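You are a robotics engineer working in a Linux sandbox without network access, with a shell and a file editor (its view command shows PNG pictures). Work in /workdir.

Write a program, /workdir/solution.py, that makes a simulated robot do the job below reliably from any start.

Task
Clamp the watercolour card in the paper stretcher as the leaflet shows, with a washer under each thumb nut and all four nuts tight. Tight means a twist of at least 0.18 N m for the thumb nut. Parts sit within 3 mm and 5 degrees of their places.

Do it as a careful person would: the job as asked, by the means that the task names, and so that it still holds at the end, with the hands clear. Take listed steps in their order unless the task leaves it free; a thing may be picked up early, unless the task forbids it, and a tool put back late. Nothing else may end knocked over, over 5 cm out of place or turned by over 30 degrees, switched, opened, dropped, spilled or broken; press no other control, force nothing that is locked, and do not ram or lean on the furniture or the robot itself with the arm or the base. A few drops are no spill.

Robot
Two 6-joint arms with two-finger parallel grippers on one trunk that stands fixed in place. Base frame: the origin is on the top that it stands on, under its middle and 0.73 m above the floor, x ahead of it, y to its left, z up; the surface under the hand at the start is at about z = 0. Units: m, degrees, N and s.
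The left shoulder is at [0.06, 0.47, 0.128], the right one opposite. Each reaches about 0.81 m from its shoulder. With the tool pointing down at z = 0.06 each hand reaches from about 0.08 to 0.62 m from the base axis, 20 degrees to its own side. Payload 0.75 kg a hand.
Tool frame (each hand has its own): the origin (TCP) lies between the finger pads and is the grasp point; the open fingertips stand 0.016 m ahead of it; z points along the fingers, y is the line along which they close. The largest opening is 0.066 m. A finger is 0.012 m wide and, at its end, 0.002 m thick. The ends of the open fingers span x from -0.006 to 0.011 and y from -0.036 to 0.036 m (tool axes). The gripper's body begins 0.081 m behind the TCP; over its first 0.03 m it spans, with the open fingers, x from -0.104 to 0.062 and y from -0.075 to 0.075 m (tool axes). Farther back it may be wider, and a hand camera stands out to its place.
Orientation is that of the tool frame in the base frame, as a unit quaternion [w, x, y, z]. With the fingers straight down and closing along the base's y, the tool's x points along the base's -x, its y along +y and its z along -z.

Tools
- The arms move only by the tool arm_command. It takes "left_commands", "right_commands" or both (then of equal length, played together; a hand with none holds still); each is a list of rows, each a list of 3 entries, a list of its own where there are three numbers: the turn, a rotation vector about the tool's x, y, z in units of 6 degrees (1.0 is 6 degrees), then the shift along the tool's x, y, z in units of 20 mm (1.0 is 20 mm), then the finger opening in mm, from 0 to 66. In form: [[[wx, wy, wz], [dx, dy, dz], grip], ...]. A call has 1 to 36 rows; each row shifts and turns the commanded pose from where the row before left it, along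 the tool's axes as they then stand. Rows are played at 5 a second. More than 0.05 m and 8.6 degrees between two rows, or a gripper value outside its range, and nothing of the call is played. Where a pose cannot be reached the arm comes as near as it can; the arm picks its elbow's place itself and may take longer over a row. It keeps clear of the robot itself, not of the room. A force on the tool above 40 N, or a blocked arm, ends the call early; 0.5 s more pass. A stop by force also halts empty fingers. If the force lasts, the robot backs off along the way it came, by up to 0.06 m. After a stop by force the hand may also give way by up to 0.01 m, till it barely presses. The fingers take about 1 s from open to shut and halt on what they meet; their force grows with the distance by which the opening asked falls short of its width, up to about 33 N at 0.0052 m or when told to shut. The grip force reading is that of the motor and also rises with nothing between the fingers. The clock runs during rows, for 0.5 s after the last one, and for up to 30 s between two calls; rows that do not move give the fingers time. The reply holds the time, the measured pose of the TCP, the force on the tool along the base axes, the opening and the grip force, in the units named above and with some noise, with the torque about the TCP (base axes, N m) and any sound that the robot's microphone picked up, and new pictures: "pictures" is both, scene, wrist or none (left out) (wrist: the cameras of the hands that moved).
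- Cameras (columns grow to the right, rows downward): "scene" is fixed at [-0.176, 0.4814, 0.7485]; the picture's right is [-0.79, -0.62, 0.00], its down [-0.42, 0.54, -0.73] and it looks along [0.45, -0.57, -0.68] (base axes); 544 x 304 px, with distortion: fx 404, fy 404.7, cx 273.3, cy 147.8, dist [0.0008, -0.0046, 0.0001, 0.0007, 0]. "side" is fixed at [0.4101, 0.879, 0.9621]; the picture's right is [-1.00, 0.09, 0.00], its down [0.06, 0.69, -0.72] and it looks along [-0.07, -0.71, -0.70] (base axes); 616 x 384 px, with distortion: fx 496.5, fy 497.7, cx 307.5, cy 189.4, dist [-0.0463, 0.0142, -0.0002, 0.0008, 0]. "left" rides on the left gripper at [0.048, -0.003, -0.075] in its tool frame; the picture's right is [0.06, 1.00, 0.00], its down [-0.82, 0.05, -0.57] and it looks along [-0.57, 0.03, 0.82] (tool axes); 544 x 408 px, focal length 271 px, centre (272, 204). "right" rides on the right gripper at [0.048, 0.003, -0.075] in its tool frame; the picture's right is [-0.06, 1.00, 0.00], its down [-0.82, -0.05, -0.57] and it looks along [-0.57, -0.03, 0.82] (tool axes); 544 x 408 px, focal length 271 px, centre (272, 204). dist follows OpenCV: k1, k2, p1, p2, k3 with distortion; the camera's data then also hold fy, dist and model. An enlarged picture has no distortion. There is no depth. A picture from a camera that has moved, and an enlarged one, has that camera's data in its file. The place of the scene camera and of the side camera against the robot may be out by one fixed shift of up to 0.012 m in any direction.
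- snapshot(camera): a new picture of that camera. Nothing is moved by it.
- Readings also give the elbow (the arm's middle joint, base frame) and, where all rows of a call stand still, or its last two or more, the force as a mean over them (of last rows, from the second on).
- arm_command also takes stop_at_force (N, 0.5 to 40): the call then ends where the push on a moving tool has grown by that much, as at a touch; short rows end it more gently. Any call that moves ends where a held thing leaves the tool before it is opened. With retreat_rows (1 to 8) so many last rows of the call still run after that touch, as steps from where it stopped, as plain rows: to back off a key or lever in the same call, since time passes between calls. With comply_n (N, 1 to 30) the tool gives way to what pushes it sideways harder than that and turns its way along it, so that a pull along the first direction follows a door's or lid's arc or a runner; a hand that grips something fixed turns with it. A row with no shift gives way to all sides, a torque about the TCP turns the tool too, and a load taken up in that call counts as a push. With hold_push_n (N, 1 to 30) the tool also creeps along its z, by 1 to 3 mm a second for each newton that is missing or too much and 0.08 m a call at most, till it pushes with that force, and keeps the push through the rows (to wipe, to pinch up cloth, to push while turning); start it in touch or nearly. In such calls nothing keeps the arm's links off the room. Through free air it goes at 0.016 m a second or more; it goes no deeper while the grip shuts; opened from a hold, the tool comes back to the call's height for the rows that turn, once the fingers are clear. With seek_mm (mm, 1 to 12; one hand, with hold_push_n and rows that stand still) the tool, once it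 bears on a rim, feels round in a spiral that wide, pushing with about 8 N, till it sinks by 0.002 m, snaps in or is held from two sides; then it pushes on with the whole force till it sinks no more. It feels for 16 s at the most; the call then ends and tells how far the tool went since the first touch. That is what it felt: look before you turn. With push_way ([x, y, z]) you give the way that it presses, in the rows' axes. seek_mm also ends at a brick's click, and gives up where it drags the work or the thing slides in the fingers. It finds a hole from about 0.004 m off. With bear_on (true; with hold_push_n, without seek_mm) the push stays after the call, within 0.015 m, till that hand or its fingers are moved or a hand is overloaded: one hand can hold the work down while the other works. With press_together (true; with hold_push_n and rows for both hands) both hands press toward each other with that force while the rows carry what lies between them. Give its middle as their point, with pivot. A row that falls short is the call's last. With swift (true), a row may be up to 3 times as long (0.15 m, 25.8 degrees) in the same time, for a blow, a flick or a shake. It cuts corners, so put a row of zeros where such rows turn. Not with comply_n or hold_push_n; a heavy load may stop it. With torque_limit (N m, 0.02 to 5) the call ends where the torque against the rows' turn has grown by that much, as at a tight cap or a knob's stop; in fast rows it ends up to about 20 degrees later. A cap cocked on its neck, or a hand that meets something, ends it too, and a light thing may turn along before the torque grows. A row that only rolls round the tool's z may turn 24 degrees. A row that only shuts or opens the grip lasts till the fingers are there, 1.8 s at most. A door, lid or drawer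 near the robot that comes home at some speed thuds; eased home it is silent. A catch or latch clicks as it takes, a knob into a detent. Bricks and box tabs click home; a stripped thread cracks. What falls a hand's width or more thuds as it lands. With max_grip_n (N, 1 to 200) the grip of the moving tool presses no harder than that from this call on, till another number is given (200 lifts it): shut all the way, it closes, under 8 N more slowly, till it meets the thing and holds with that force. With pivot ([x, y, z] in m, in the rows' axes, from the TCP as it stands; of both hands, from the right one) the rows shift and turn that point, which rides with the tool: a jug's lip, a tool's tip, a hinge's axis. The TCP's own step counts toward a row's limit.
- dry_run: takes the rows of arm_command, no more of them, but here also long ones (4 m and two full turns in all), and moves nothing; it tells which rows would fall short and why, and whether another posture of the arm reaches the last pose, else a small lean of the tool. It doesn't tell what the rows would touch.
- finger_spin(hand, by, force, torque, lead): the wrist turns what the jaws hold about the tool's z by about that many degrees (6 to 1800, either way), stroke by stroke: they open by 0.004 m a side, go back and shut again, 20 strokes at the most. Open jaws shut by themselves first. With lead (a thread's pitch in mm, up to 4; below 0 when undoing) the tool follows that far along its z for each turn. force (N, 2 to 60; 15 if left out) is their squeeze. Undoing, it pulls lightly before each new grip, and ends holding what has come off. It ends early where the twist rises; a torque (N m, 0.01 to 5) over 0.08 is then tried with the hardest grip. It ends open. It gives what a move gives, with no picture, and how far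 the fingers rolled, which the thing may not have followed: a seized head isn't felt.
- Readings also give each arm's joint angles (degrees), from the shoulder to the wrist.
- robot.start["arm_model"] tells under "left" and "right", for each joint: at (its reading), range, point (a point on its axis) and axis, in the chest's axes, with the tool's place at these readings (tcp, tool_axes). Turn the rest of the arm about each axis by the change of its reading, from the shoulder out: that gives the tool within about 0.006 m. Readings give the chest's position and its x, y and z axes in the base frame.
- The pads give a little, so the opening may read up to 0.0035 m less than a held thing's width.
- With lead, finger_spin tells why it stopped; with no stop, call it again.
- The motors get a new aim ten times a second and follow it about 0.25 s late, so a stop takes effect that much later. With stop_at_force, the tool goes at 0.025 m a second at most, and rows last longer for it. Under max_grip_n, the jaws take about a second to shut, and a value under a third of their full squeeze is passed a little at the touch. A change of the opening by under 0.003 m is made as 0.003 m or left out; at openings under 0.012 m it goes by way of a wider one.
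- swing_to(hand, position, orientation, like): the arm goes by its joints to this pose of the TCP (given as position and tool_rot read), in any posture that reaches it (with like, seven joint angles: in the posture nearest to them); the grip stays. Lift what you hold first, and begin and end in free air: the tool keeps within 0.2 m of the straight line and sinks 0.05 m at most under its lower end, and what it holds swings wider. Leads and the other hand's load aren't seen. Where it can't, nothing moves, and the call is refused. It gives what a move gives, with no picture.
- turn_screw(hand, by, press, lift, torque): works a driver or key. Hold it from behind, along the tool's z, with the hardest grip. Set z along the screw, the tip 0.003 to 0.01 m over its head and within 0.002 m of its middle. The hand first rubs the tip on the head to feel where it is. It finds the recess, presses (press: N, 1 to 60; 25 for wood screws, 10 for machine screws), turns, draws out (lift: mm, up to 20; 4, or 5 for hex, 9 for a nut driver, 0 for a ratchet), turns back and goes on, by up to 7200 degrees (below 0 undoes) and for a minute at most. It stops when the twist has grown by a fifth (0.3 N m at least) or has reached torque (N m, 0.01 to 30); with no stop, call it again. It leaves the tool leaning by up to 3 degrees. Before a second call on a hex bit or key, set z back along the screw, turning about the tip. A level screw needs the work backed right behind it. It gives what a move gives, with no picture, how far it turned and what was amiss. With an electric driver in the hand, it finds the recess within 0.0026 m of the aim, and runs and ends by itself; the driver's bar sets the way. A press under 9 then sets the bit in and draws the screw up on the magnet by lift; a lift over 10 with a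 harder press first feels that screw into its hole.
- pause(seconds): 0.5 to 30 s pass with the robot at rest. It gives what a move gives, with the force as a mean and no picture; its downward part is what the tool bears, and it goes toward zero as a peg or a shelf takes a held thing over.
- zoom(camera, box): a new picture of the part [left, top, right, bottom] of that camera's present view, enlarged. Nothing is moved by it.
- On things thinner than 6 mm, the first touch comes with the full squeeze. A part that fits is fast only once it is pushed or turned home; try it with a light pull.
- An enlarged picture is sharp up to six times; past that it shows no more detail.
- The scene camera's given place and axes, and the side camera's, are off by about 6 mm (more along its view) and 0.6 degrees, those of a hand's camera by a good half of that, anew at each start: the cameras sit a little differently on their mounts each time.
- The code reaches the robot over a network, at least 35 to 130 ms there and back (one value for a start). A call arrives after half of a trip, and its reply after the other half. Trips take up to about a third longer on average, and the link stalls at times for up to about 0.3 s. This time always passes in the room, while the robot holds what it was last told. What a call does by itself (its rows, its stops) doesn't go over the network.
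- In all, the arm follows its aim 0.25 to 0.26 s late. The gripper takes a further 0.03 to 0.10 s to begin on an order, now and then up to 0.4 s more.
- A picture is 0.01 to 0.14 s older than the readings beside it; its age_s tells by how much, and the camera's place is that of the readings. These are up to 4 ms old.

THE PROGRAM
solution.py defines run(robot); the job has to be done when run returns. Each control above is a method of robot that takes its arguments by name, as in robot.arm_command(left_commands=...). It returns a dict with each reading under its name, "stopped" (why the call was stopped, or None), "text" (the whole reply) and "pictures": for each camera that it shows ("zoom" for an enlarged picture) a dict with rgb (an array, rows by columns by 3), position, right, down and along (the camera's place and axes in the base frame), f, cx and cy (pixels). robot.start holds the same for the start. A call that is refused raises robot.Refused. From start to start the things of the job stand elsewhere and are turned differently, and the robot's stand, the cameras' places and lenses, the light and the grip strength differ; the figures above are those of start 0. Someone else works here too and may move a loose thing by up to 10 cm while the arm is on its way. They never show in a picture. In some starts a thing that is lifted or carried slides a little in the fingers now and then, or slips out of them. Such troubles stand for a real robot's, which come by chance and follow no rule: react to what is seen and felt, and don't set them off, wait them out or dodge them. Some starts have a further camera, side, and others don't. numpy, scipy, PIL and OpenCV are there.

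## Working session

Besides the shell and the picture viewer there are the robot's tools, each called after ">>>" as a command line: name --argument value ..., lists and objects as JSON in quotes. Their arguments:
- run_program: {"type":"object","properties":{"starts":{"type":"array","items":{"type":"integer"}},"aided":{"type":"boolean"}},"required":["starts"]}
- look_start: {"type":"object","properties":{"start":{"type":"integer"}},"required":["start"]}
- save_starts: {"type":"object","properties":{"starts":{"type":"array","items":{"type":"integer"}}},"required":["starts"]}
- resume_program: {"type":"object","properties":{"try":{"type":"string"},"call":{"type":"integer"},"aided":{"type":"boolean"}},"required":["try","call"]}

Start 0 reads:
time_s: 0.0
left_position: [0.3604, 0.2114, 0.2291]
left_tool_rot: [-0.008, 0.002, 1.0, 0.007]
left_force: [0.0, -0.7, 0.2]
left_ft_torque: [0.04, -0.02, 0.01]
left_finger_gap: 0.0659
left_gripper_force: 0.0
left_joint angles: [40.7, 8.0, 0.0, 79.7, 0.0, 93.5, 40.4]
left_elbow: [0.1369, 0.404, 0.4172]
right_position: [0.3309, -0.1205, 0.2533]
right_tool_rot: [-0.007, -0.004, 1.0, -0.009]
right_force: [0.9, -0.6, 0.0]
right_ft_torque: [-0.04, 0.01, 0.03]
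right_finger_gap: 0.0659
right_gripper_force: 0.2
right_joint angles: [52.2, 18.8, 0.0, 59.6, 0.0, 102.9, 51.7]
right_elbow: [0.1541, -0.349, 0.3932]
chest position: [-0.0002, -0.0001, 0.1278]
chest axes: [[1.0, -0.0002, 0.0], [0.0002, 1.0, 0.0], [0.0, 0.0, 1.0]]
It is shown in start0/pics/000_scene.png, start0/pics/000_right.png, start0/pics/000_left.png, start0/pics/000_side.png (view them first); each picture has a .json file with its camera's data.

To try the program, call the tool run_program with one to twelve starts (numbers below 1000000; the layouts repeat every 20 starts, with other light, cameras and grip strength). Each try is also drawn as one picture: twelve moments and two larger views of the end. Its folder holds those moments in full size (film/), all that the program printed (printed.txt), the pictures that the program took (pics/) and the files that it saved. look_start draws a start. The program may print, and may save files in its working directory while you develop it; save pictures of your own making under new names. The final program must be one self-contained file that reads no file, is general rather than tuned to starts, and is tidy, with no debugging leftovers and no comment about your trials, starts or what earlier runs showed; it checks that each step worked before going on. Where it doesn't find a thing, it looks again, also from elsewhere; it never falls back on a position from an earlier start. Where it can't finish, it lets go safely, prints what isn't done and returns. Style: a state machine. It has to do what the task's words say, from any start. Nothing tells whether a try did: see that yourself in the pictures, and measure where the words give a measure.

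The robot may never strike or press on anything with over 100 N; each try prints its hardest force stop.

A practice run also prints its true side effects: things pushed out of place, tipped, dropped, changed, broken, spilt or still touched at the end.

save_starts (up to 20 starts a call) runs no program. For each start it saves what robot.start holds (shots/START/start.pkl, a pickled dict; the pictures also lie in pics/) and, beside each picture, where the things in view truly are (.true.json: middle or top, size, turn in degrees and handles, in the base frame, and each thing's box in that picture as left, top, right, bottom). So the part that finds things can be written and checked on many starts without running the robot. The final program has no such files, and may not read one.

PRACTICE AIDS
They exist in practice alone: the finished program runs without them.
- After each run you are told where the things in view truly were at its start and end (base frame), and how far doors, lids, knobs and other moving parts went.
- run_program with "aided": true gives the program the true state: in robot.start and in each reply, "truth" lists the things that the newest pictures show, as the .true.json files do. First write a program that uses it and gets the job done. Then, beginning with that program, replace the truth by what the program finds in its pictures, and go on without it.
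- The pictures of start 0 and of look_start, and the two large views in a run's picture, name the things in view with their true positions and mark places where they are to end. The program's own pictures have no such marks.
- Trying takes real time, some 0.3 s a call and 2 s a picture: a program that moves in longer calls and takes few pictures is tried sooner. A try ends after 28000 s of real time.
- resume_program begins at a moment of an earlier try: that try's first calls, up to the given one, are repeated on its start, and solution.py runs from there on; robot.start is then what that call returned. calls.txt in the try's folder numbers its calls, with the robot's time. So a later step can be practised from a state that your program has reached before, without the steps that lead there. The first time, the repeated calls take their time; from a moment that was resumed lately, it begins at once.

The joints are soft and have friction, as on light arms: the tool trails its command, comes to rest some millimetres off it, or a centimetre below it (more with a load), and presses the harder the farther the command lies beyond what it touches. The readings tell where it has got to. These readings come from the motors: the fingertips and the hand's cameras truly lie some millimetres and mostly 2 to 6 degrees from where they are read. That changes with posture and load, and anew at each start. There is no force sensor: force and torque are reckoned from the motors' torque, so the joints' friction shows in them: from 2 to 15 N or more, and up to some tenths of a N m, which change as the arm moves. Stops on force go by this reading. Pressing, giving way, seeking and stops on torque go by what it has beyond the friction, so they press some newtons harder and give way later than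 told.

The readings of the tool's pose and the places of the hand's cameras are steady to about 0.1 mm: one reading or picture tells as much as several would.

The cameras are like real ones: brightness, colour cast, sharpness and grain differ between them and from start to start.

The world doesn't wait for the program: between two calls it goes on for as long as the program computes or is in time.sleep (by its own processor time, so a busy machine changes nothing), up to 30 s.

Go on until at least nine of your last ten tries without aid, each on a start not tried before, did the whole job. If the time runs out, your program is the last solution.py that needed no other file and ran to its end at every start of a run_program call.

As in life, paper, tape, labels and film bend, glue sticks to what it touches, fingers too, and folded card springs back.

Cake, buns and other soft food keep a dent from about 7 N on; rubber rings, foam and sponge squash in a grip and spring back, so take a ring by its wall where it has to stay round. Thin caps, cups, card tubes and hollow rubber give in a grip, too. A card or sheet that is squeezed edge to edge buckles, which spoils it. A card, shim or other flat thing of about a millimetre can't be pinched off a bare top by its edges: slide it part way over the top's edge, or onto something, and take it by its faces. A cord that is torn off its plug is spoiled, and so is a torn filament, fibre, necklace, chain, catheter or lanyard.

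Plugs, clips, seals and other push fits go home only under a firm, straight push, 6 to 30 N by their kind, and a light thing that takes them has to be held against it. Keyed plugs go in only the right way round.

```bash
cd /workdir; ls -laR . | head -60; cat start0/pics/*.json; nproc; free -g; python3 -V
```

```text
.:
total 16
drwxr-xr-x  4 agent agent 4096 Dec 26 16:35 .
drwxr-xr-x 22 root  root  4096 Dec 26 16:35 ..
drwxr-xr-x  2 agent agent 4096 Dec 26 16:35 pics
drwxr-xr-x  3 agent agent 4096 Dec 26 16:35 start0

./pics:
total 8
drwxr-xr-x 2 agent agent 4096 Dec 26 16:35 .
drwxr-xr-x 4 agent agent 4096 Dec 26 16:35 ..

./start0:
total 12
drwxr-xr-x 3 agent agent 4096 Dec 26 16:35 .
drwxr-xr-x 4 agent agent 4096 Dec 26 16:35 ..
drwxr-xr-x 2 agent agent 4096 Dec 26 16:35 pics

./start0/pics:
total 1232
drwxr-xr-x 2 agent agent   4096 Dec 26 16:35 .
drwxr-xr-x 3 agent agent   4096 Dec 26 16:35 ..
-rw-r--r-- 1 agent agent    197 Jan  1  1970 000_left.json
-rw-r--r-- 1 agent agent 285317 Jan  1  1970 000_left.png
-rw-r--r-- 1 agent agent    200 Jan  1  1970 000_right.json
-rw-r--r-- 1 agent agent 300086 Jan  1  1970 000_right.png
-rw-r--r-- 1 agent agent    275 Jan  1  1970 000_scene.json
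-rw-r--r-- 1 agent agent 294724 Jan  1  1970 000_scene.png
-rw-r--r-- 1 agent agent    276 Jan  1  1970 000_side.json
-rw-r--r-- 1 agent agent 350406 Jan  1  1970 000_side.png
{"position": [0.3143, 0.207, 0.3041], "right": [-0.0554, 0.9984, 0.0146], "down": [0.8261, 0.0376, 0.5622], "along": [0.5607, 0.0431, -0.8269], "f": 271.2, "cx": 272.0, "cy": 204.0, "age_s": 0.044}{"position": [0.2835, -0.1162, 0.3284], "right": [0.052, 0.9985, -0.0181], "down": [0.8252, -0.0328, 0.5639], "along": [0.5624, -0.0442, -0.8256], "f": 271.2, "cx": 272.0, "cy": 204.0, "age_s": 0.025}{"position": [-0.176, 0.4814, 0.7485], "right": [-0.787, -0.617, 0.0], "down": [-0.4224, 0.5387, -0.7289], "along": [0.4498, -0.5736, -0.6846], "f": 404.0, "cx": 273.3, "cy": 147.8, "fy": 404.7, "dist": [0.0008, -0.0046, 0.0001, 0.0007, 0], "model": "radial", "age_s": 0.037}{"position": [0.4101, 0.879, 0.9621], "right": [-0.9958, 0.0916, 0.0], "down": [0.0638, 0.6936, -0.7175], "along": [-0.0657, -0.7145, -0.6965], "f": 496.5, "cx": 307.5, "cy": 189.4, "fy": 497.7, "dist": [-0.0463, 0.0142, -0.0002, 0.0008, 0], "model": "radial", "age_s": 0.023}2
               total        used        free      shared  buff/cache   available
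Mem:               3           0           3           0           0           3
Swap:              0           0           0
Python 3.13.15
```

View /workdir/start0/pics/000_scene.png

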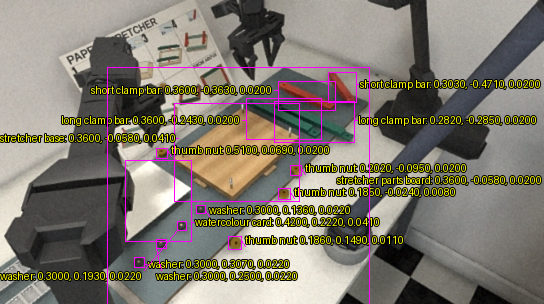

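View /workdir/start0/pics/000_right.png

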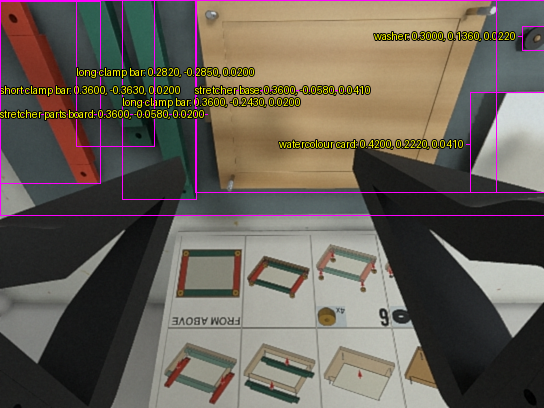

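View /workdir/start0/pics/000_left.png

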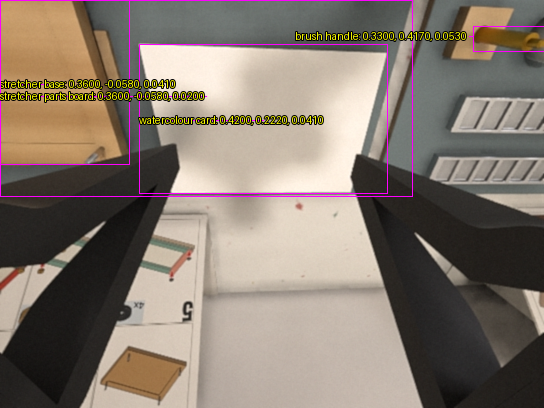

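View /workdir/start0/pics/000_side.png

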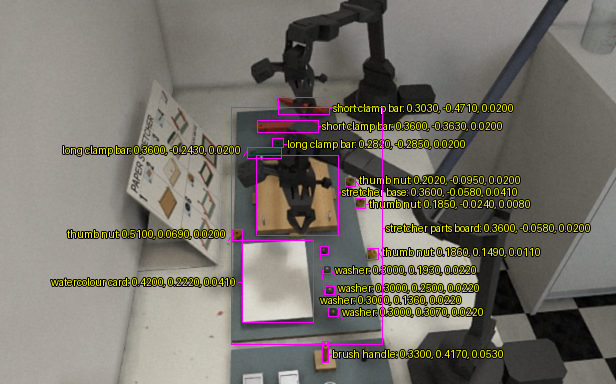

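>>> save_starts --starts '[0,1,2,3,4,5,6,7,8,9,10,11,12,13,14,15,16,17,18,19]'

```text
shots/0: start.pkl, pics/000_scene.true.json, pics/000_right.true.json, pics/000_left.true.json, pics/000_side.true.json
shots/1: start.pkl, pics/000_scene.true.json, pics/000_right.true.json, pics/000_left.true.json, pics/000_side.true.json
shots/2: start.pkl, pics/000_scene.true.json, pics/000_right.true.json, pics/000_left.true.json, pics/000_side.true.json
shots/3: start.pkl, pics/000_scene.true.json, pics/000_right.true.json, pics/000_left.true.json, pics/000_side.true.json
shots/4: start.pkl, pics/000_scene.true.json, pics/000_right.true.json, pics/000_left.true.json, pics/000_side.true.json
shots/5: start.pkl, pics/000_scene.true.json, pics/000_right.true.json, pics/000_left.true.json, pics/000_side.true.json
shots/6: start.pkl, pics/000_scene.true.json, pics/000_right.true.json, pics/000_left.true.json, pics/000_side.true.json
shots/7: start.pkl, pics/000_scene.true.json, pics/000_right.true.json, pics/000_left.true.json, pics/000_side.true.json
shots/8: start.pkl, pics/000_scene.true.json, pics/000_right.true.json, pics/000_left.true.json, pics/000_side.true.json
shots/9: start.pkl, pics/000_scene.true.json, pics/000_right.true.json, pics/000_left.true.json, pics/000_side.true.json
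shots/10: start.pkl, pics/000_scene.true.json, pics/000_right.true.json, pics/000_left.true.json, pics/000_side.true.json
shots/11: start.pkl, pics/000_scene.true.json, pics/000_right.true.json, pics/000_left.true.json, pics/000_side.true.json
shots/12: start.pkl, pics/000_scene.true.json, pics/000_right.true.json, pics/000_left.true.json, pics/000_side.true.json
shots/13: start.pkl, pics/000_scene.true.json, pics/000_right.true.json, pics/000_left.true.json, pics/000_side.true.json
shots/14: start.pkl, pics/000_scene.true.json, pics/000_right.true.json, pics/000_left.true.json, pics/000_side.true.json
shots/15: start.pkl, pics/000_scene.true.json, pics/000_right.true.json, pics/000_left.true.json, pics/000_side.true.json
shots/16: start.pkl, pics/000_scene.true.json, pics/000_right.true.json, pics/000_left.true.json, pics/000_side.true.json
shots/17: start.pkl, pics/000_scene.true.json, pics/000_right.true.json, pics/000_left.true.json, pics/000_side.true.json
shots/18: start.pkl, pics/000_scene.true.json, pics/000_right.true.json, pics/000_left.true.json, pics/000_side.true.json
shots/19: start.pkl, pics/000_scene.true.json, pics/000_right.true.json, pics/000_left.true.json, pics/000_side.true.json
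```

```bash
cd /workdir; ls -la shots/0 shots/0/pics; cat shots/0/pics/000_scene.true.json; echo; python3 -c "
import pickle
s=pickle.load(open('shots/0/start.pkl','rb'))
for k,v in s.items():
    if k=='pictures':
        for c,p in v.items(): print(c,{a:(b.shape if a=='rgb' else b) for a,b in p.items()})
    else: print(k,':',v)
"; pip list 2>/dev/null
```

```text
shots/0:
total 2496
drwxr-xr-x  3 agent agent    4096 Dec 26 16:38 .
drwxr-xr-x 22 agent agent    4096 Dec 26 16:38 ..
drwxr-xr-x  2 agent agent    4096 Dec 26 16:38 pics
-rw-r--r--  1 agent agent 2542753 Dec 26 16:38 start.pkl

shots/0/pics:
total 1228
drwxr-xr-x 2 agent agent   4096 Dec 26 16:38 .
drwxr-xr-x 3 agent agent   4096 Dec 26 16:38 ..
-rw-r--r-- 1 agent agent    197 Jan  1  1970 000_left.json
-rw-r--r-- 1 agent agent 290364 Jan  1  1970 000_left.png
-rw-r--r-- 1 agent agent   2398 Jan  1  1970 000_left.true.json
-rw-r--r-- 1 agent agent    200 Jan  1  1970 000_right.json
-rw-r--r-- 1 agent agent 301750 Jan  1  1970 000_right.png
-rw-r--r-- 1 agent agent   2478 Jan  1  1970 000_right.true.json
-rw-r--r-- 1 agent agent    275 Jan  1  1970 000_scene.json
-rw-r--r-- 1 agent agent 282291 Jan  1  1970 000_scene.png
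-rw-r--r-- 1 agent agent   2724 Jan  1  1970 000_scene.true.json
-rw-r--r-- 1 agent agent    276 Jan  1  1970 000_side.json
-rw-r--r-- 1 agent agent 336700 Jan  1  1970 000_side.png
-rw-r--r-- 1 agent agent   2756 Jan  1  1970 000_side.true.json
{"time_s": 0.0, "things": [{"name": "watercolour card", "centre": [0.42, 0.222, 0.041], "size": [0.21, 0.148, 0.002], "yaw": -90.0, "tilt": 0, "foot_top_z": [0.04, 0.042], "box": [125, 160, 191, 241]}, {"name": "long clamp bar", "centre": [0.36, -0.243, 0.02], "size": [0.252, 0.026, 0.016], "yaw": 0.0, "tilt": 0, "foot_top_z": [0.012, 0.028], "box": [246, 98, 321, 139]}, {"name": "short clamp bar", "centre": [0.36, -0.363, 0.02], "size": [0.19, 0.026, 0.016], "yaw": 0.0, "tilt": 0, "foot_top_z": [0.012, 0.028], "box": [278, 81, 335, 110]}, {"name": "long clamp bar", "centre": [0.282, -0.285, 0.02], "size": [0.252, 0.026, 0.016], "yaw": -179.0, "tilt": 0, "foot_top_z": [0.012, 0.028], "box": [274, 101, 354, 142]}, {"name": "short clamp bar", "centre": [0.303, -0.471, 0.02], "size": [0.19, 0.026, 0.016], "yaw": 139.0, "tilt": 12, "foot_top_z": [-0.004, 0.043], "box": [328, 72, 356, 102]}, {"name": "washer", "centre": [0.3, 0.307, 0.022], "size": [0.02, 0.02, 0.004], "yaw": -90.0, "tilt": 0, "foot_top_z": [0.02, 0.024], "box": [134, 257, 144, 267]}, {"name": "washer", "centre": [0.3, 0.25, 0.022], "size": [0.02, 0.02, 0.004], "yaw": -90.0, "tilt": 0, "foot_top_z": [0.02, 0.024], "box": [156, 239, 166, 248]}, {"name": "washer", "centre": [0.3, 0.193, 0.022], "size": [0.02, 0.02, 0.004], "yaw": -90.0, "tilt": 0, "foot_top_z": [0.02, 0.024], "box": [177, 221, 186, 230]}, {"name": "washer", "centre": [0.3, 0.136, 0.022], "size": [0.02, 0.02, 0.004], "yaw": -90.0, "tilt": 0, "foot_top_z": [0.02, 0.024], "box": [196, 205, 205, 213]}, {"name":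 "thumb nut", "centre": [0.185, -0.024, 0.008], "size": [0.026, 0.026, 0.016], "yaw": -5.0, "tilt": 0, "foot_top_z": [0.0, 0.016], "box": [278, 188, 290, 199]}, {"name": "thumb nut", "centre": [0.186, 0.149, 0.011], "size": [0.026, 0.026, 0.016], "yaw": -155.0, "tilt": 47, "foot_top_z": [-0.007, 0.029], "box": [228, 236, 241, 249]}, {"name": "thumb nut", "centre": [0.202, -0.095, 0.02], "size": [0.026, 0.026, 0.016], "yaw": 50.0, "tilt": 0, "foot_top_z": [0.012, 0.028], "box": [290, 165, 301, 175]}, {"name": "thumb nut", "centre": [0.51, 0.069, 0.02], "size": [0.026, 0.026, 0.016], "yaw": 65.0, "tilt": 0, "foot_top_z": [0.012, 0.028], "box": [156, 148, 167, 158]}, {"name": "stretcher base", "centre": [0.36, -0.058, 0.041], "size": [0.26, 0.2, 0.057], "yaw": -90.0, "tilt": 0, "foot_top_z": [0.012, 0.069], "box": [174, 103, 299, 201]}, {"name": "stretcher parts board", "centre": [0.36, -0.058, 0.02], "size": [0.82, 0.32, 0.04], "yaw": -90.0, "tilt": 0, "foot_top_z": [0.0, 0.04], "box": [107, 67, 369, 305]}, {"name": "brush handle", "centre": [0.33, 0.417, 0.053], "size": [0.012, 0.012, 0.081], "yaw": -90.0, "tilt": 0, "foot_top_z": [0.012, 0.093]}]}
stopped : None
text : time_s: 0.0
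left_position: [0.3604, 0.2114, 0.2291]
left_tool_rot: [-0.008, 0.002, 1.0, 0.007]
left_force: [0.0, -0.7, 0.2]
left_ft_torque: [0.04, -0.02, 0.01]
left_finger_gap: 0.0659
left_gripper_force: 0.0
left_joint angles: [40.7, 8.0, 0.0, 79.7, 0.0, 93.5, 40.4]
left_elbow: [0.1369, 0.404, 0.4172]
right_position: [0.3309, -0.1205, 0.2533]
right_tool_rot: [-0.007, -0.004, 1.0, -0.009]
right_force: [0.9, -0.6, 0.0]
right_ft_torque: [-0.04, 0.01, 0.03]
right_finger_gap: 0.0659
right_gripper_force: 0.2
right_joint angles: [52.2, 18.8, 0.0, 59.6, 0.0, 102.9, 51.7]
right_elbow: [0.1541, -0.349, 0.3932]
chest position: [-0.0002, -0.0001, 0.1278]
chest axes: [[1.0, -0.0002, 0.0], [0.0002, 1.0, 0.0], [0.0, 0.0, 1.0]]
time_s : 0.0
left_position : [0.3604, 0.2114, 0.2291]
left_tool_rot : [-0.008, 0.002, 1.0, 0.007]
left_force : [0.0, -0.7, 0.2]
left_ft_torque : [0.04, -0.02, 0.01]
left_finger_gap : 0.0659
left_gripper_force : 0.0
left_joint angles : [40.7, 8.0, 0.0, 79.7, 0.0, 93.5, 40.4]
left_elbow : [0.1369, 0.404, 0.4172]
right_position : [0.3309, -0.1205, 0.2533]
right_tool_rot : [-0.007, -0.004, 1.0, -0.009]
right_force : [0.9, -0.6, 0.0]
right_ft_torque : [-0.04, 0.01, 0.03]
right_finger_gap : 0.0659
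right_gripper_force : 0.2
right_joint angles : [52.2, 18.8, 0.0, 59.6, 0.0, 102.9, 51.7]
right_elbow : [0.1541, -0.349, 0.3932]
chest position : [-0.0002, -0.0001, 0.1278]
chest axes : [[1.0, -0.0002, 0.0], [0.0002, 1.0, 0.0], [0.0, 0.0, 1.0]]
scene {'position': array([-0.176 ,  0.4814,  0.7485]), 'right': array([-0.787, -0.617,  0.   ]), 'down': array([-0.4224,  0.5387, -0.7289]), 'along': array([ 0.4498, -0.5736, -0.6846]), 'f': 404.0, 'cx': 273.3, 'cy': 147.8, 'fy': 404.7, 'dist': array([ 0.0008, -0.0046,  0.0001,  0.0007,  0.    ]), 'model': 'radial', 'age_s': 0.037, 'rgb': (304, 544, 3)}
right {'position': array([ 0.2835, -0.1162,  0.3284]), 'right': array([ 0.052 ,  0.9985, -0.0181]), 'down': array([ 0.8252, -0.0328,  0.5639]), 'along': array([ 0.5624, -0.0442, -0.8256]), 'f': 271.2, 'cx': 272.0, 'cy': 204.0, 'age_s': 0.025, 'rgb': (408, 544, 3)}
left {'position': array([0.3143, 0.207 , 0.3041]), 'right': array([-0.0554,  0.9984,  0.0146]), 'down': array([0.8261, 0.0376, 0.5622]), 'along': array([ 0.5607,  0.0431, -0.8269]), 'f': 271.2, 'cx': 272.0, 'cy': 204.0, 'age_s': 0.044, 'rgb': (408, 544, 3)}
side {'position': array([0.4101, 0.879 , 0.9621]), 'right': array([-0.9958,  0.0916,  0.    ]), 'down': array([ 0.0638,  0.6936, -0.7175]), 'along': array([-0.0657, -0.7145, -0.6965]), 'f': 496.5, 'cx': 307.5, 'cy': 189.4, 'fy': 497.7, 'dist': array([-0.0463,  0.0142, -0.0002,  0.0008,  0.    ]), 'model': 'radial', 'age_s': 0.023, 'rgb': (384, 616, 3)}
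arm_model : {'left': {'at': [40.72, 8.03, 0.0, 79.66, 0.03, 93.53, 40.44], 'range': [[-175.0, 175.0], [-104.0, 70.0], [0.0, 0.0], [2.0, 178.0], [-175.0, 175.0], [-105.0, 126.0], [-175.0, 175.0]], 'point': [[0.06, 0.47, -0.048], [0.06, 0.47, 0.0], [0.06, 0.47, 0.0], [0.1365, 0.4042, 0.2888], [0.2879, 0.2738, 0.2968], [0.3637, 0.2086, 0.3008], [0.3619, 0.21, 0.1961]], 'axis': [[0.0, 0.0, -1.0], [0.6523, 0.7579, 0.0], [0.0, 0.0, 0.0], [0.6523, 0.7579, 0.0], [-0.7573, 0.6518, -0.0403], [0.6524, 0.7579, -0.0006], [0.0165, -0.0134, 0.9998]], 'slides': [False, False, False, False, False, False, False], 'tcp': [0.3604, 0.2113, 0.1011], 'tool_axes': [[-0.9999, 0.0041, 0.0157], [0.0043, 0.9999, 0.0134], [-0.0157, 0.0134, -0.9998]]}, 'right': {'at': [52.2, 18.8, 0.0, 59.59, 0.05, 102.93, 51.73], 'range': [[-175.0, 175.0], [-104.0, 70.0], [0.0, 0.0], [2.0, 178.0], [-175.0, 175.0], [-105.0, 126.0], [-175.0, 175.0]], 'point': [[0.06, -0.47, -0.048], [0.06, -0.47, 0.0], [0.06, -0.47, 0.0], [0.1538, -0.3491, 0.2648], [0.2739, -0.1943, 0.3051], [0.3339, -0.1169, 0.3252], [0.3324, -0.1187, 0.2205]], 'axis': [[0.0, 0.0, 1.0], [-0.7901, 0.613, 0.0], [0.0, 0.0, 0.0], [-0.7901, 0.613, 0.0], [0.6004, 0.7739, 0.2012], [-0.7902, 0.6128, 0.0008], [-0.0148, -0.0177, -0.9997]], 'slides': [False, False, False, False, False, False, False], 'tcp': [0.3311, -0.1204, 0.1255], 'tool_axes': [[-0.9999, -0.0074, 0.0141], [-0.0076, 0.9998, -0.0176], [-0.014, -0.0177, -0.9997]]}}
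```

```bash
cd /workdir; mkdir -p dev; cat > dev/mont.py <<'E'
import sys,cv2,numpy as np
def mont(ims,cols,out,w=None):
    ims=[cv2.imread(i) if isinstance(i,str) else i for i in ims]
    if w: ims=[cv2.resize(i,(w,int(i.shape[0]*w/i.shape[1])),interpolation=cv2.INTER_AREA if w<i.shape[1] else cv2.INTER_CUBIC) for i in ims]
    H=max(i.shape[0] for i in ims);W=max(i.shape[1] for i in ims)
    rows=(len(ims)+cols-1)//cols
    M=np.zeros((rows*H,cols*W,3),np.uint8)
    for k,i in enumerate(ims):
        M[k//cols*H:k//cols*H+i.shape[0],k%cols*W:k%cols*W+i.shape[1]]=i
    cv2.imwrite(out,M)
if __name__=='__main__':
    mont(sys.argv[4:],int(sys.argv[2]),sys.argv[1],int(sys.argv[3]) or None)
E
python3 dev/mont.py dev/m.png 3 0 shots/{0,1,2,3,4,5,6,7,8,9,10,11}/pics/000_scene.png
python3 - <<'E'
import json,glob,pickle
for s in range(20):
    T={}
    for f in glob.glob(f'shots/{s}/pics/*.true.json'):
        for t in json.load(open(f))['things']:
            T[(t['name'],tuple(t['centre']))]=t
    st=pickle.load(open(f'shots/{s}/start.pkl','rb'))
    print('---',s,list(st['pictures']),st['left_position'],st['right_position'],st['pictures']['scene']['position'],st['arm_model']['left']['point'][1],st['arm_model']['right']['point'][1],st['chest position'])
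    for k in sorted(T):
        t=T[k]
        if s<4: print('  ',t['name'],t['centre'],t['size'],t['yaw'],t['tilt'],t['foot_top_z'])
E
```

```text
--- 0 ['scene', 'right', 'left', 'side'] [0.3604, 0.2114, 0.2291] [0.3309, -0.1205, 0.2533] [-0.176   0.4814  0.7485] [0.06, 0.47, 0.0] [0.06, -0.47, 0.0] [-0.0002, -0.0001, 0.1278]
   brush handle [0.33, 0.417, 0.053] [0.012, 0.012, 0.081] -90.0 0 [0.012, 0.093]
   long clamp bar [0.282, -0.285, 0.02] [0.252, 0.026, 0.016] -179.0 0 [0.012, 0.028]
   long clamp bar [0.36, -0.243, 0.02] [0.252, 0.026, 0.016] 0.0 0 [0.012, 0.028]
   short clamp bar [0.303, -0.471, 0.02] [0.19, 0.026, 0.016] 139.0 12 [-0.004, 0.043]
   short clamp bar [0.36, -0.363, 0.02] [0.19, 0.026, 0.016] 0.0 0 [0.012, 0.028]
   stretcher base [0.36, -0.058, 0.041] [0.26, 0.2, 0.057] -90.0 0 [0.012, 0.069]
   stretcher parts board [0.36, -0.058, 0.02] [0.82, 0.32, 0.04] -90.0 0 [0.0, 0.04]
   thumb nut [0.185, -0.024, 0.008] [0.026, 0.026, 0.016] -5.0 0 [0.0, 0.016]
   thumb nut [0.186, 0.149, 0.011] [0.026, 0.026, 0.016] -155.0 47 [-0.007, 0.029]
   thumb nut [0.202, -0.095, 0.02] [0.026, 0.026, 0.016] 50.0 0 [0.012, 0.028]
   thumb nut [0.51, 0.069, 0.02] [0.026, 0.026, 0.016] 65.0 0 [0.012, 0.028]
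   washer [0.3, 0.136, 0.022] [0.02, 0.02, 0.004] -90.0 0 [0.02, 0.024]
   washer [0.3, 0.193, 0.022] [0.02, 0.02, 0.004] -90.0 0 [0.02, 0.024]
   washer [0.3, 0.25, 0.022] [0.02, 0.02, 0.004] -90.0 0 [0.02, 0.024]
   washer [0.3, 0.307, 0.022] [0.02, 0.02, 0.004] -90.0 0 [0.02, 0.024]
   watercolour card [0.42, 0.222, 0.041] [0.21, 0.148, 0.002] -90.0 0 [0.04, 0.042]
--- 1 ['scene', 'right', 'left', 'side'] [0.3403, 0.0936, 0.228] [0.3792, -0.2545, 0.2296] [-0.22    0.37    0.9036] [0.06, 0.47, 0.0] [0.06, -0.47, 0.0] [-0.0002, -0.0001, 0.128]
   long clamp bar [0.36, -0.293, 0.02] [0.252, 0.026, 0.016] 0.0 0 [0.012, 0.028]
   long clamp bar [0.422, -0.532, 0.014] [0.252, 0.026, 0.016] 179.0 34 [0.0, 0.028]
   short clamp bar [0.314, -0.395, 0.02] [0.19, 0.026, 0.016] -170.0 0 [0.012, 0.028]
   short clamp bar [0.36, -0.473, 0.02] [0.19, 0.026, 0.016] 0.0 0 [0.012, 0.028]
   stretcher base [0.36, -0.108, 0.041] [0.26, 0.2, 0.057] -90.0 0 [0.012, 0.069]
   stretcher leaflet [0.649, -0.132, 0.133] [0.42, 0.193, 0.265] -90.0 0 [0.0, 0.265]
   stretcher parts board [0.36, -0.108, 0.02] [0.82, 0.32, 0.04] -90.0 0 [0.0, 0.04]
   thumb nut [0.154, 0.093, 0.008] [0.026, 0.026, 0.016] 13.0 0 [0.0, 0.016]
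   thumb nut [0.156, 0.247, 0.008] [0.026, 0.026, 0.016] 20.0 0 [0.0, 0.016]
   thumb nut [0.184, 0.128, 0.012] [0.026, 0.026, 0.016] -91.0 90 [-0.005, 0.029]
   thumb nut [0.186, -0.199, 0.012] [0.026, 0.026, 0.016] -80.0 90 [-0.005, 0.029]
   washer [0.3, 0.086, 0.022] [0.02, 0.02, 0.004] -90.0 0 [0.02, 0.024]
   washer [0.3, 0.143, 0.022] [0.02, 0.02, 0.004] -90.0 0 [0.02, 0.024]
   washer [0.3, 0.2, 0.022] [0.02, 0.02, 0.004] -90.0 0 [0.02, 0.024]
   washer [0.3, 0.257, 0.022] [0.02, 0.02, 0.004] -90.0 0 [0.02, 0.024]
   watercolour card [0.42, 0.172, 0.041] [0.21, 0.148, 0.002] -90.0 0 [0.04, 0.042]
--- 2 ['scene', 'right', 'left', 'side'] [0.3015, 0.1851, 0.2919] [0.3185, -0.1509, 0.2289] [-0.0187 -0.2151  1.0529] [0.06, 0.47, 0.0] [0.06, -0.47, 0.0] [0.0, 0.0002, 0.128]
   brush handle [0.33, 0.417, 0.053] [0.012, 0.012, 0.081] -90.0 0 [0.012, 0.093]
   long clamp bar [0.36, -0.303, 0.02] [0.252, 0.026, 0.016] 0.0 0 [0.012, 0.028]
   long clamp bar [0.36, -0.243, 0.02] [0.252, 0.026, 0.016] 0.0 0 [0.012, 0.028]
   short clamp bar [0.333, -0.484, 0.018] [0.19, 0.026, 0.016] 108.0 8 [-0.004, 0.039]
   short clamp bar [0.36, -0.363, 0.02] [0.19, 0.026, 0.016] 0.0 0 [0.012, 0.028]
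   stretcher base [0.36, -0.058, 0.041] [0.26, 0.2, 0.057] -90.0 0 [0.012, 0.069]
   stretcher parts board [0.36, -0.058, 0.02] [0.82, 0.32, 0.04] -90.0 0 [0.0, 0.04]
   thumb nut [0.18, 0.222, 0.008] [0.026, 0.026, 0.016] -142.0 0 [0.0, 0.016]
   thumb nut [0.189, -0.082, 0.012] [0.026, 0.026, 0.016] -118.0 54 [-0.007, 0.03]
   thumb nut [0.19, 0.3, 0.012] [0.026, 0.026, 0.016] 138.0 55 [-0.007, 0.03]
   thumb nut [0.435, 0.103, 0.02] [0.026, 0.026, 0.016] -85.0 0 [0.012, 0.028]
   washer [0.3, 0.136, 0.022] [0.02, 0.02, 0.004] -90.0 0 [0.02, 0.024]
   washer [0.3, 0.193, 0.022] [0.02, 0.02, 0.004] -90.0 0 [0.02, 0.024]
   washer [0.3, 0.25, 0.022] [0.02, 0.02, 0.004] -90.0 0 [0.02, 0.024]
   washer [0.3, 0.307, 0.022] [0.02, 0.02, 0.004] -90.0 0 [0.02, 0.024]
   watercolour card [0.42, 0.222, 0.041] [0.21, 0.148, 0.002] -90.0 0 [0.04, 0.042]
--- 3 ['scene', 'right', 'left', 'side'] [0.3027, 0.1827, 0.2527] [0.2865, -0.0233, 0.2272] [ 0.1226 -0.0985  1.0948] [0.06, 0.47, 0.0] [0.06, -0.47, 0.0] [-0.0, -0.0, 0.1281]
   brush handle [0.33, 0.417, 0.053] [0.012, 0.012, 0.081] -90.0 0 [0.012, 0.093]
   long clamp bar [0.36, -0.303, 0.02] [0.252, 0.026, 0.016] 0.0 0 [0.012, 0.028]
   long clamp bar [0.36, -0.243, 0.02] [0.252, 0.026, 0.016] 0.0 0 [0.012, 0.028]
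   short clamp bar [0.354, -0.438, 0.02] [0.19, 0.026, 0.016] 6.0 0 [0.012, 0.028]
   short clamp bar [0.36, -0.363, 0.02] [0.19, 0.026, 0.016] 0.0 0 [0.012, 0.028]
   stretcher base [0.36, -0.058, 0.041] [0.26, 0.2, 0.057] -90.0 0 [0.012, 0.069]
   stretcher parts board [0.36, -0.058, 0.02] [0.82, 0.32, 0.04] -90.0 0 [0.0, 0.04]
   thumb nut [0.149, 0.168, 0.008] [0.026, 0.026, 0.016] -117.0 0 [0.0, 0.016]
   thumb nut [0.171, 0.274, 0.008] [0.026, 0.026, 0.016] 37.0 0 [0.0, 0.016]
   thumb nut [0.221, -0.026, 0.02] [0.026, 0.026, 0.016] -147.0 0 [0.012, 0.028]
   thumb nut [0.468, 0.103, 0.02] [0.026, 0.026, 0.016] 119.0 0 [0.012, 0.028]
   washer [0.3, 0.136, 0.022] [0.02, 0.02, 0.004] -90.0 0 [0.02, 0.024]
   washer [0.3, 0.193, 0.022] [0.02, 0.02, 0.004] -90.0 0 [0.02, 0.024]
   washer [0.3, 0.25, 0.022] [0.02, 0.02, 0.004] -90.0 0 [0.02, 0.024]
   washer [0.3, 0.307, 0.022] [0.02, 0.02, 0.004] -90.0 0 [0.02, 0.024]
   watercolour card [0.42, 0.222, 0.041] [0.21, 0.148, 0.002] -90.0 0 [0.04, 0.042]
--- 4 ['scene', 'right', 'left', 'side'] [0.3162, 0.1587, 0.2643] [0.3366, -0.1031, 0.2277] [-0.0958  0.4623  0.7342] [0.06, 0.47, 0.0] [0.06, -0.47, 0.0] [-0.0001, -0.0, 0.1278]
--- 5 ['scene', 'right', 'left', 'side'] [0.3195, 0.1508, 0.2555] [0.3145, -0.1616, 0.2784] [ 0.0829 -0.2688  1.1117] [0.06, 0.47, 0.0] [0.06, -0.47, 0.0] [0.0, -0.0002, 0.1281]
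--- 6 ['scene', 'right', 'left', 'side'] [0.3172, 0.1564, 0.2288] [0.3407, -0.087, 0.2276] [-0.1248 -0.1368  1.0768] [0.06, 0.47, 0.0] [0.06, -0.47, 0.0] [-0.0, -0.0, 0.1278]
--- 7 ['scene', 'right', 'left', 'side'] [0.3218, 0.2681, 0.2891] [0.2838, -0.0453, 0.2674] [ 0.0256 -0.0509  1.1088] [0.06, 0.47, 0.0] [0.06, -0.47, 0.0] [0.0001, -0.0002, 0.128]
--- 8 ['scene', 'right', 'left', 'side'] [0.4211, 0.3592, 0.2295] [0.2852, -0.027, 0.2273] [-0.0318  0.491   0.8857] [0.06, 0.47, 0.0] [0.06, -0.47, 0.0] [0.0001, -0.0001, 0.1279]
--- 9 ['scene', 'right', 'left', 'side'] [0.3234, 0.1426, 0.229] [0.3259, -0.1344, 0.2285] [ 0.0264 -0.2073  1.1005] [0.06, 0.47, 0.0] [0.06, -0.47, 0.0] [-0.0002, 0.0, 0.128]
--- 10 ['scene', 'right', 'left', 'side'] [0.2928, 0.1991, 0.2751] [0.2841, -0.0424, 0.2621] [ 0.1738 -0.145   1.1562] [0.06, 0.47, 0.0] [0.06, -0.47, 0.0] [0.0, -0.0, 0.1279]
--- 11 ['scene', 'right', 'left', 'side'] [0.3124, 0.1652, 0.2296] [0.327, -0.1303, 0.2286] [0.5007 0.7217 0.4608] [0.06, 0.47, 0.0] [0.06, -0.47, 0.0] [-0.0001, 0.0001, 0.128]
--- 12 ['scene', 'right', 'left', 'side'] [0.3117, 0.2804, 0.3092] [0.3944, -0.4697, 0.2019] [ 0.0507 -0.0543  1.0892] [0.06, 0.47, 0.0] [0.06, -0.47, 0.0] [0.0001, 0.0002, 0.1279]
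--- 13 ['scene', 'right', 'left', 'side'] [0.3178, 0.1551, 0.2758] [0.347, -0.0543, 0.2269] [-0.1068 -0.1746  1.0454] [0.06, 0.47, 0.0] [0.06, -0.47, 0.0] [-0.0001, 0.0001, 0.128]
--- 14 ['scene', 'right', 'left', 'side'] [0.3279, 0.2591, 0.2295] [0.3439, -0.0731, 0.2272] [ 0.0697 -0.1639  1.1018] [0.06, 0.47, 0.0] [0.06, -0.47, 0.0] [-0.0, -0.0001, 0.128]
--- 15 ['scene', 'right', 'left', 'side'] [0.3418, 0.2406, 0.2632] [0.3337, -0.1115, 0.2283] [-0.0523  0.0044  1.0657] [0.06, 0.47, 0.0] [0.06, -0.47, 0.0] [-0.0001, -0.0002, 0.128]
--- 16 ['scene', 'right', 'left', 'side'] [0.3018, 0.185, 0.261] [0.3504, -0.0369, 0.2269] [0.1636 0.7845 0.4212] [0.06, 0.47, 0.0] [0.06, -0.47, 0.0] [-0.0, 0.0001, 0.1279]
--- 17 ['scene', 'right', 'left', 'side'] [0.2829, 0.2139, 0.3203] [0.3353, -0.1049, 0.228] [ 0.1425 -0.1377  1.1323] [0.06, 0.47, 0.0] [0.06, -0.47, 0.0] [-0.0002, 0.0, 0.128]
--- 18 ['scene', 'right', 'left', 'side'] [0.2703, 0.2297, 0.3118] [0.3461, -0.0585, 0.2274] [ 0.0023 -0.1008  1.1233] [0.06, 0.47, 0.0] [0.06, -0.47, 0.0] [0.0001, 0.0001, 0.128]
--- 19 ['scene', 'right', 'left', 'side'] [0.3605, 0.2121, 0.2291] [0.2833, -0.0469, 0.2613] [0.5493 0.8605 0.9381] [0.06, 0.47, 0.0] [0.06, -0.47, 0.0] [0.0, -0.0002, 0.128]
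```

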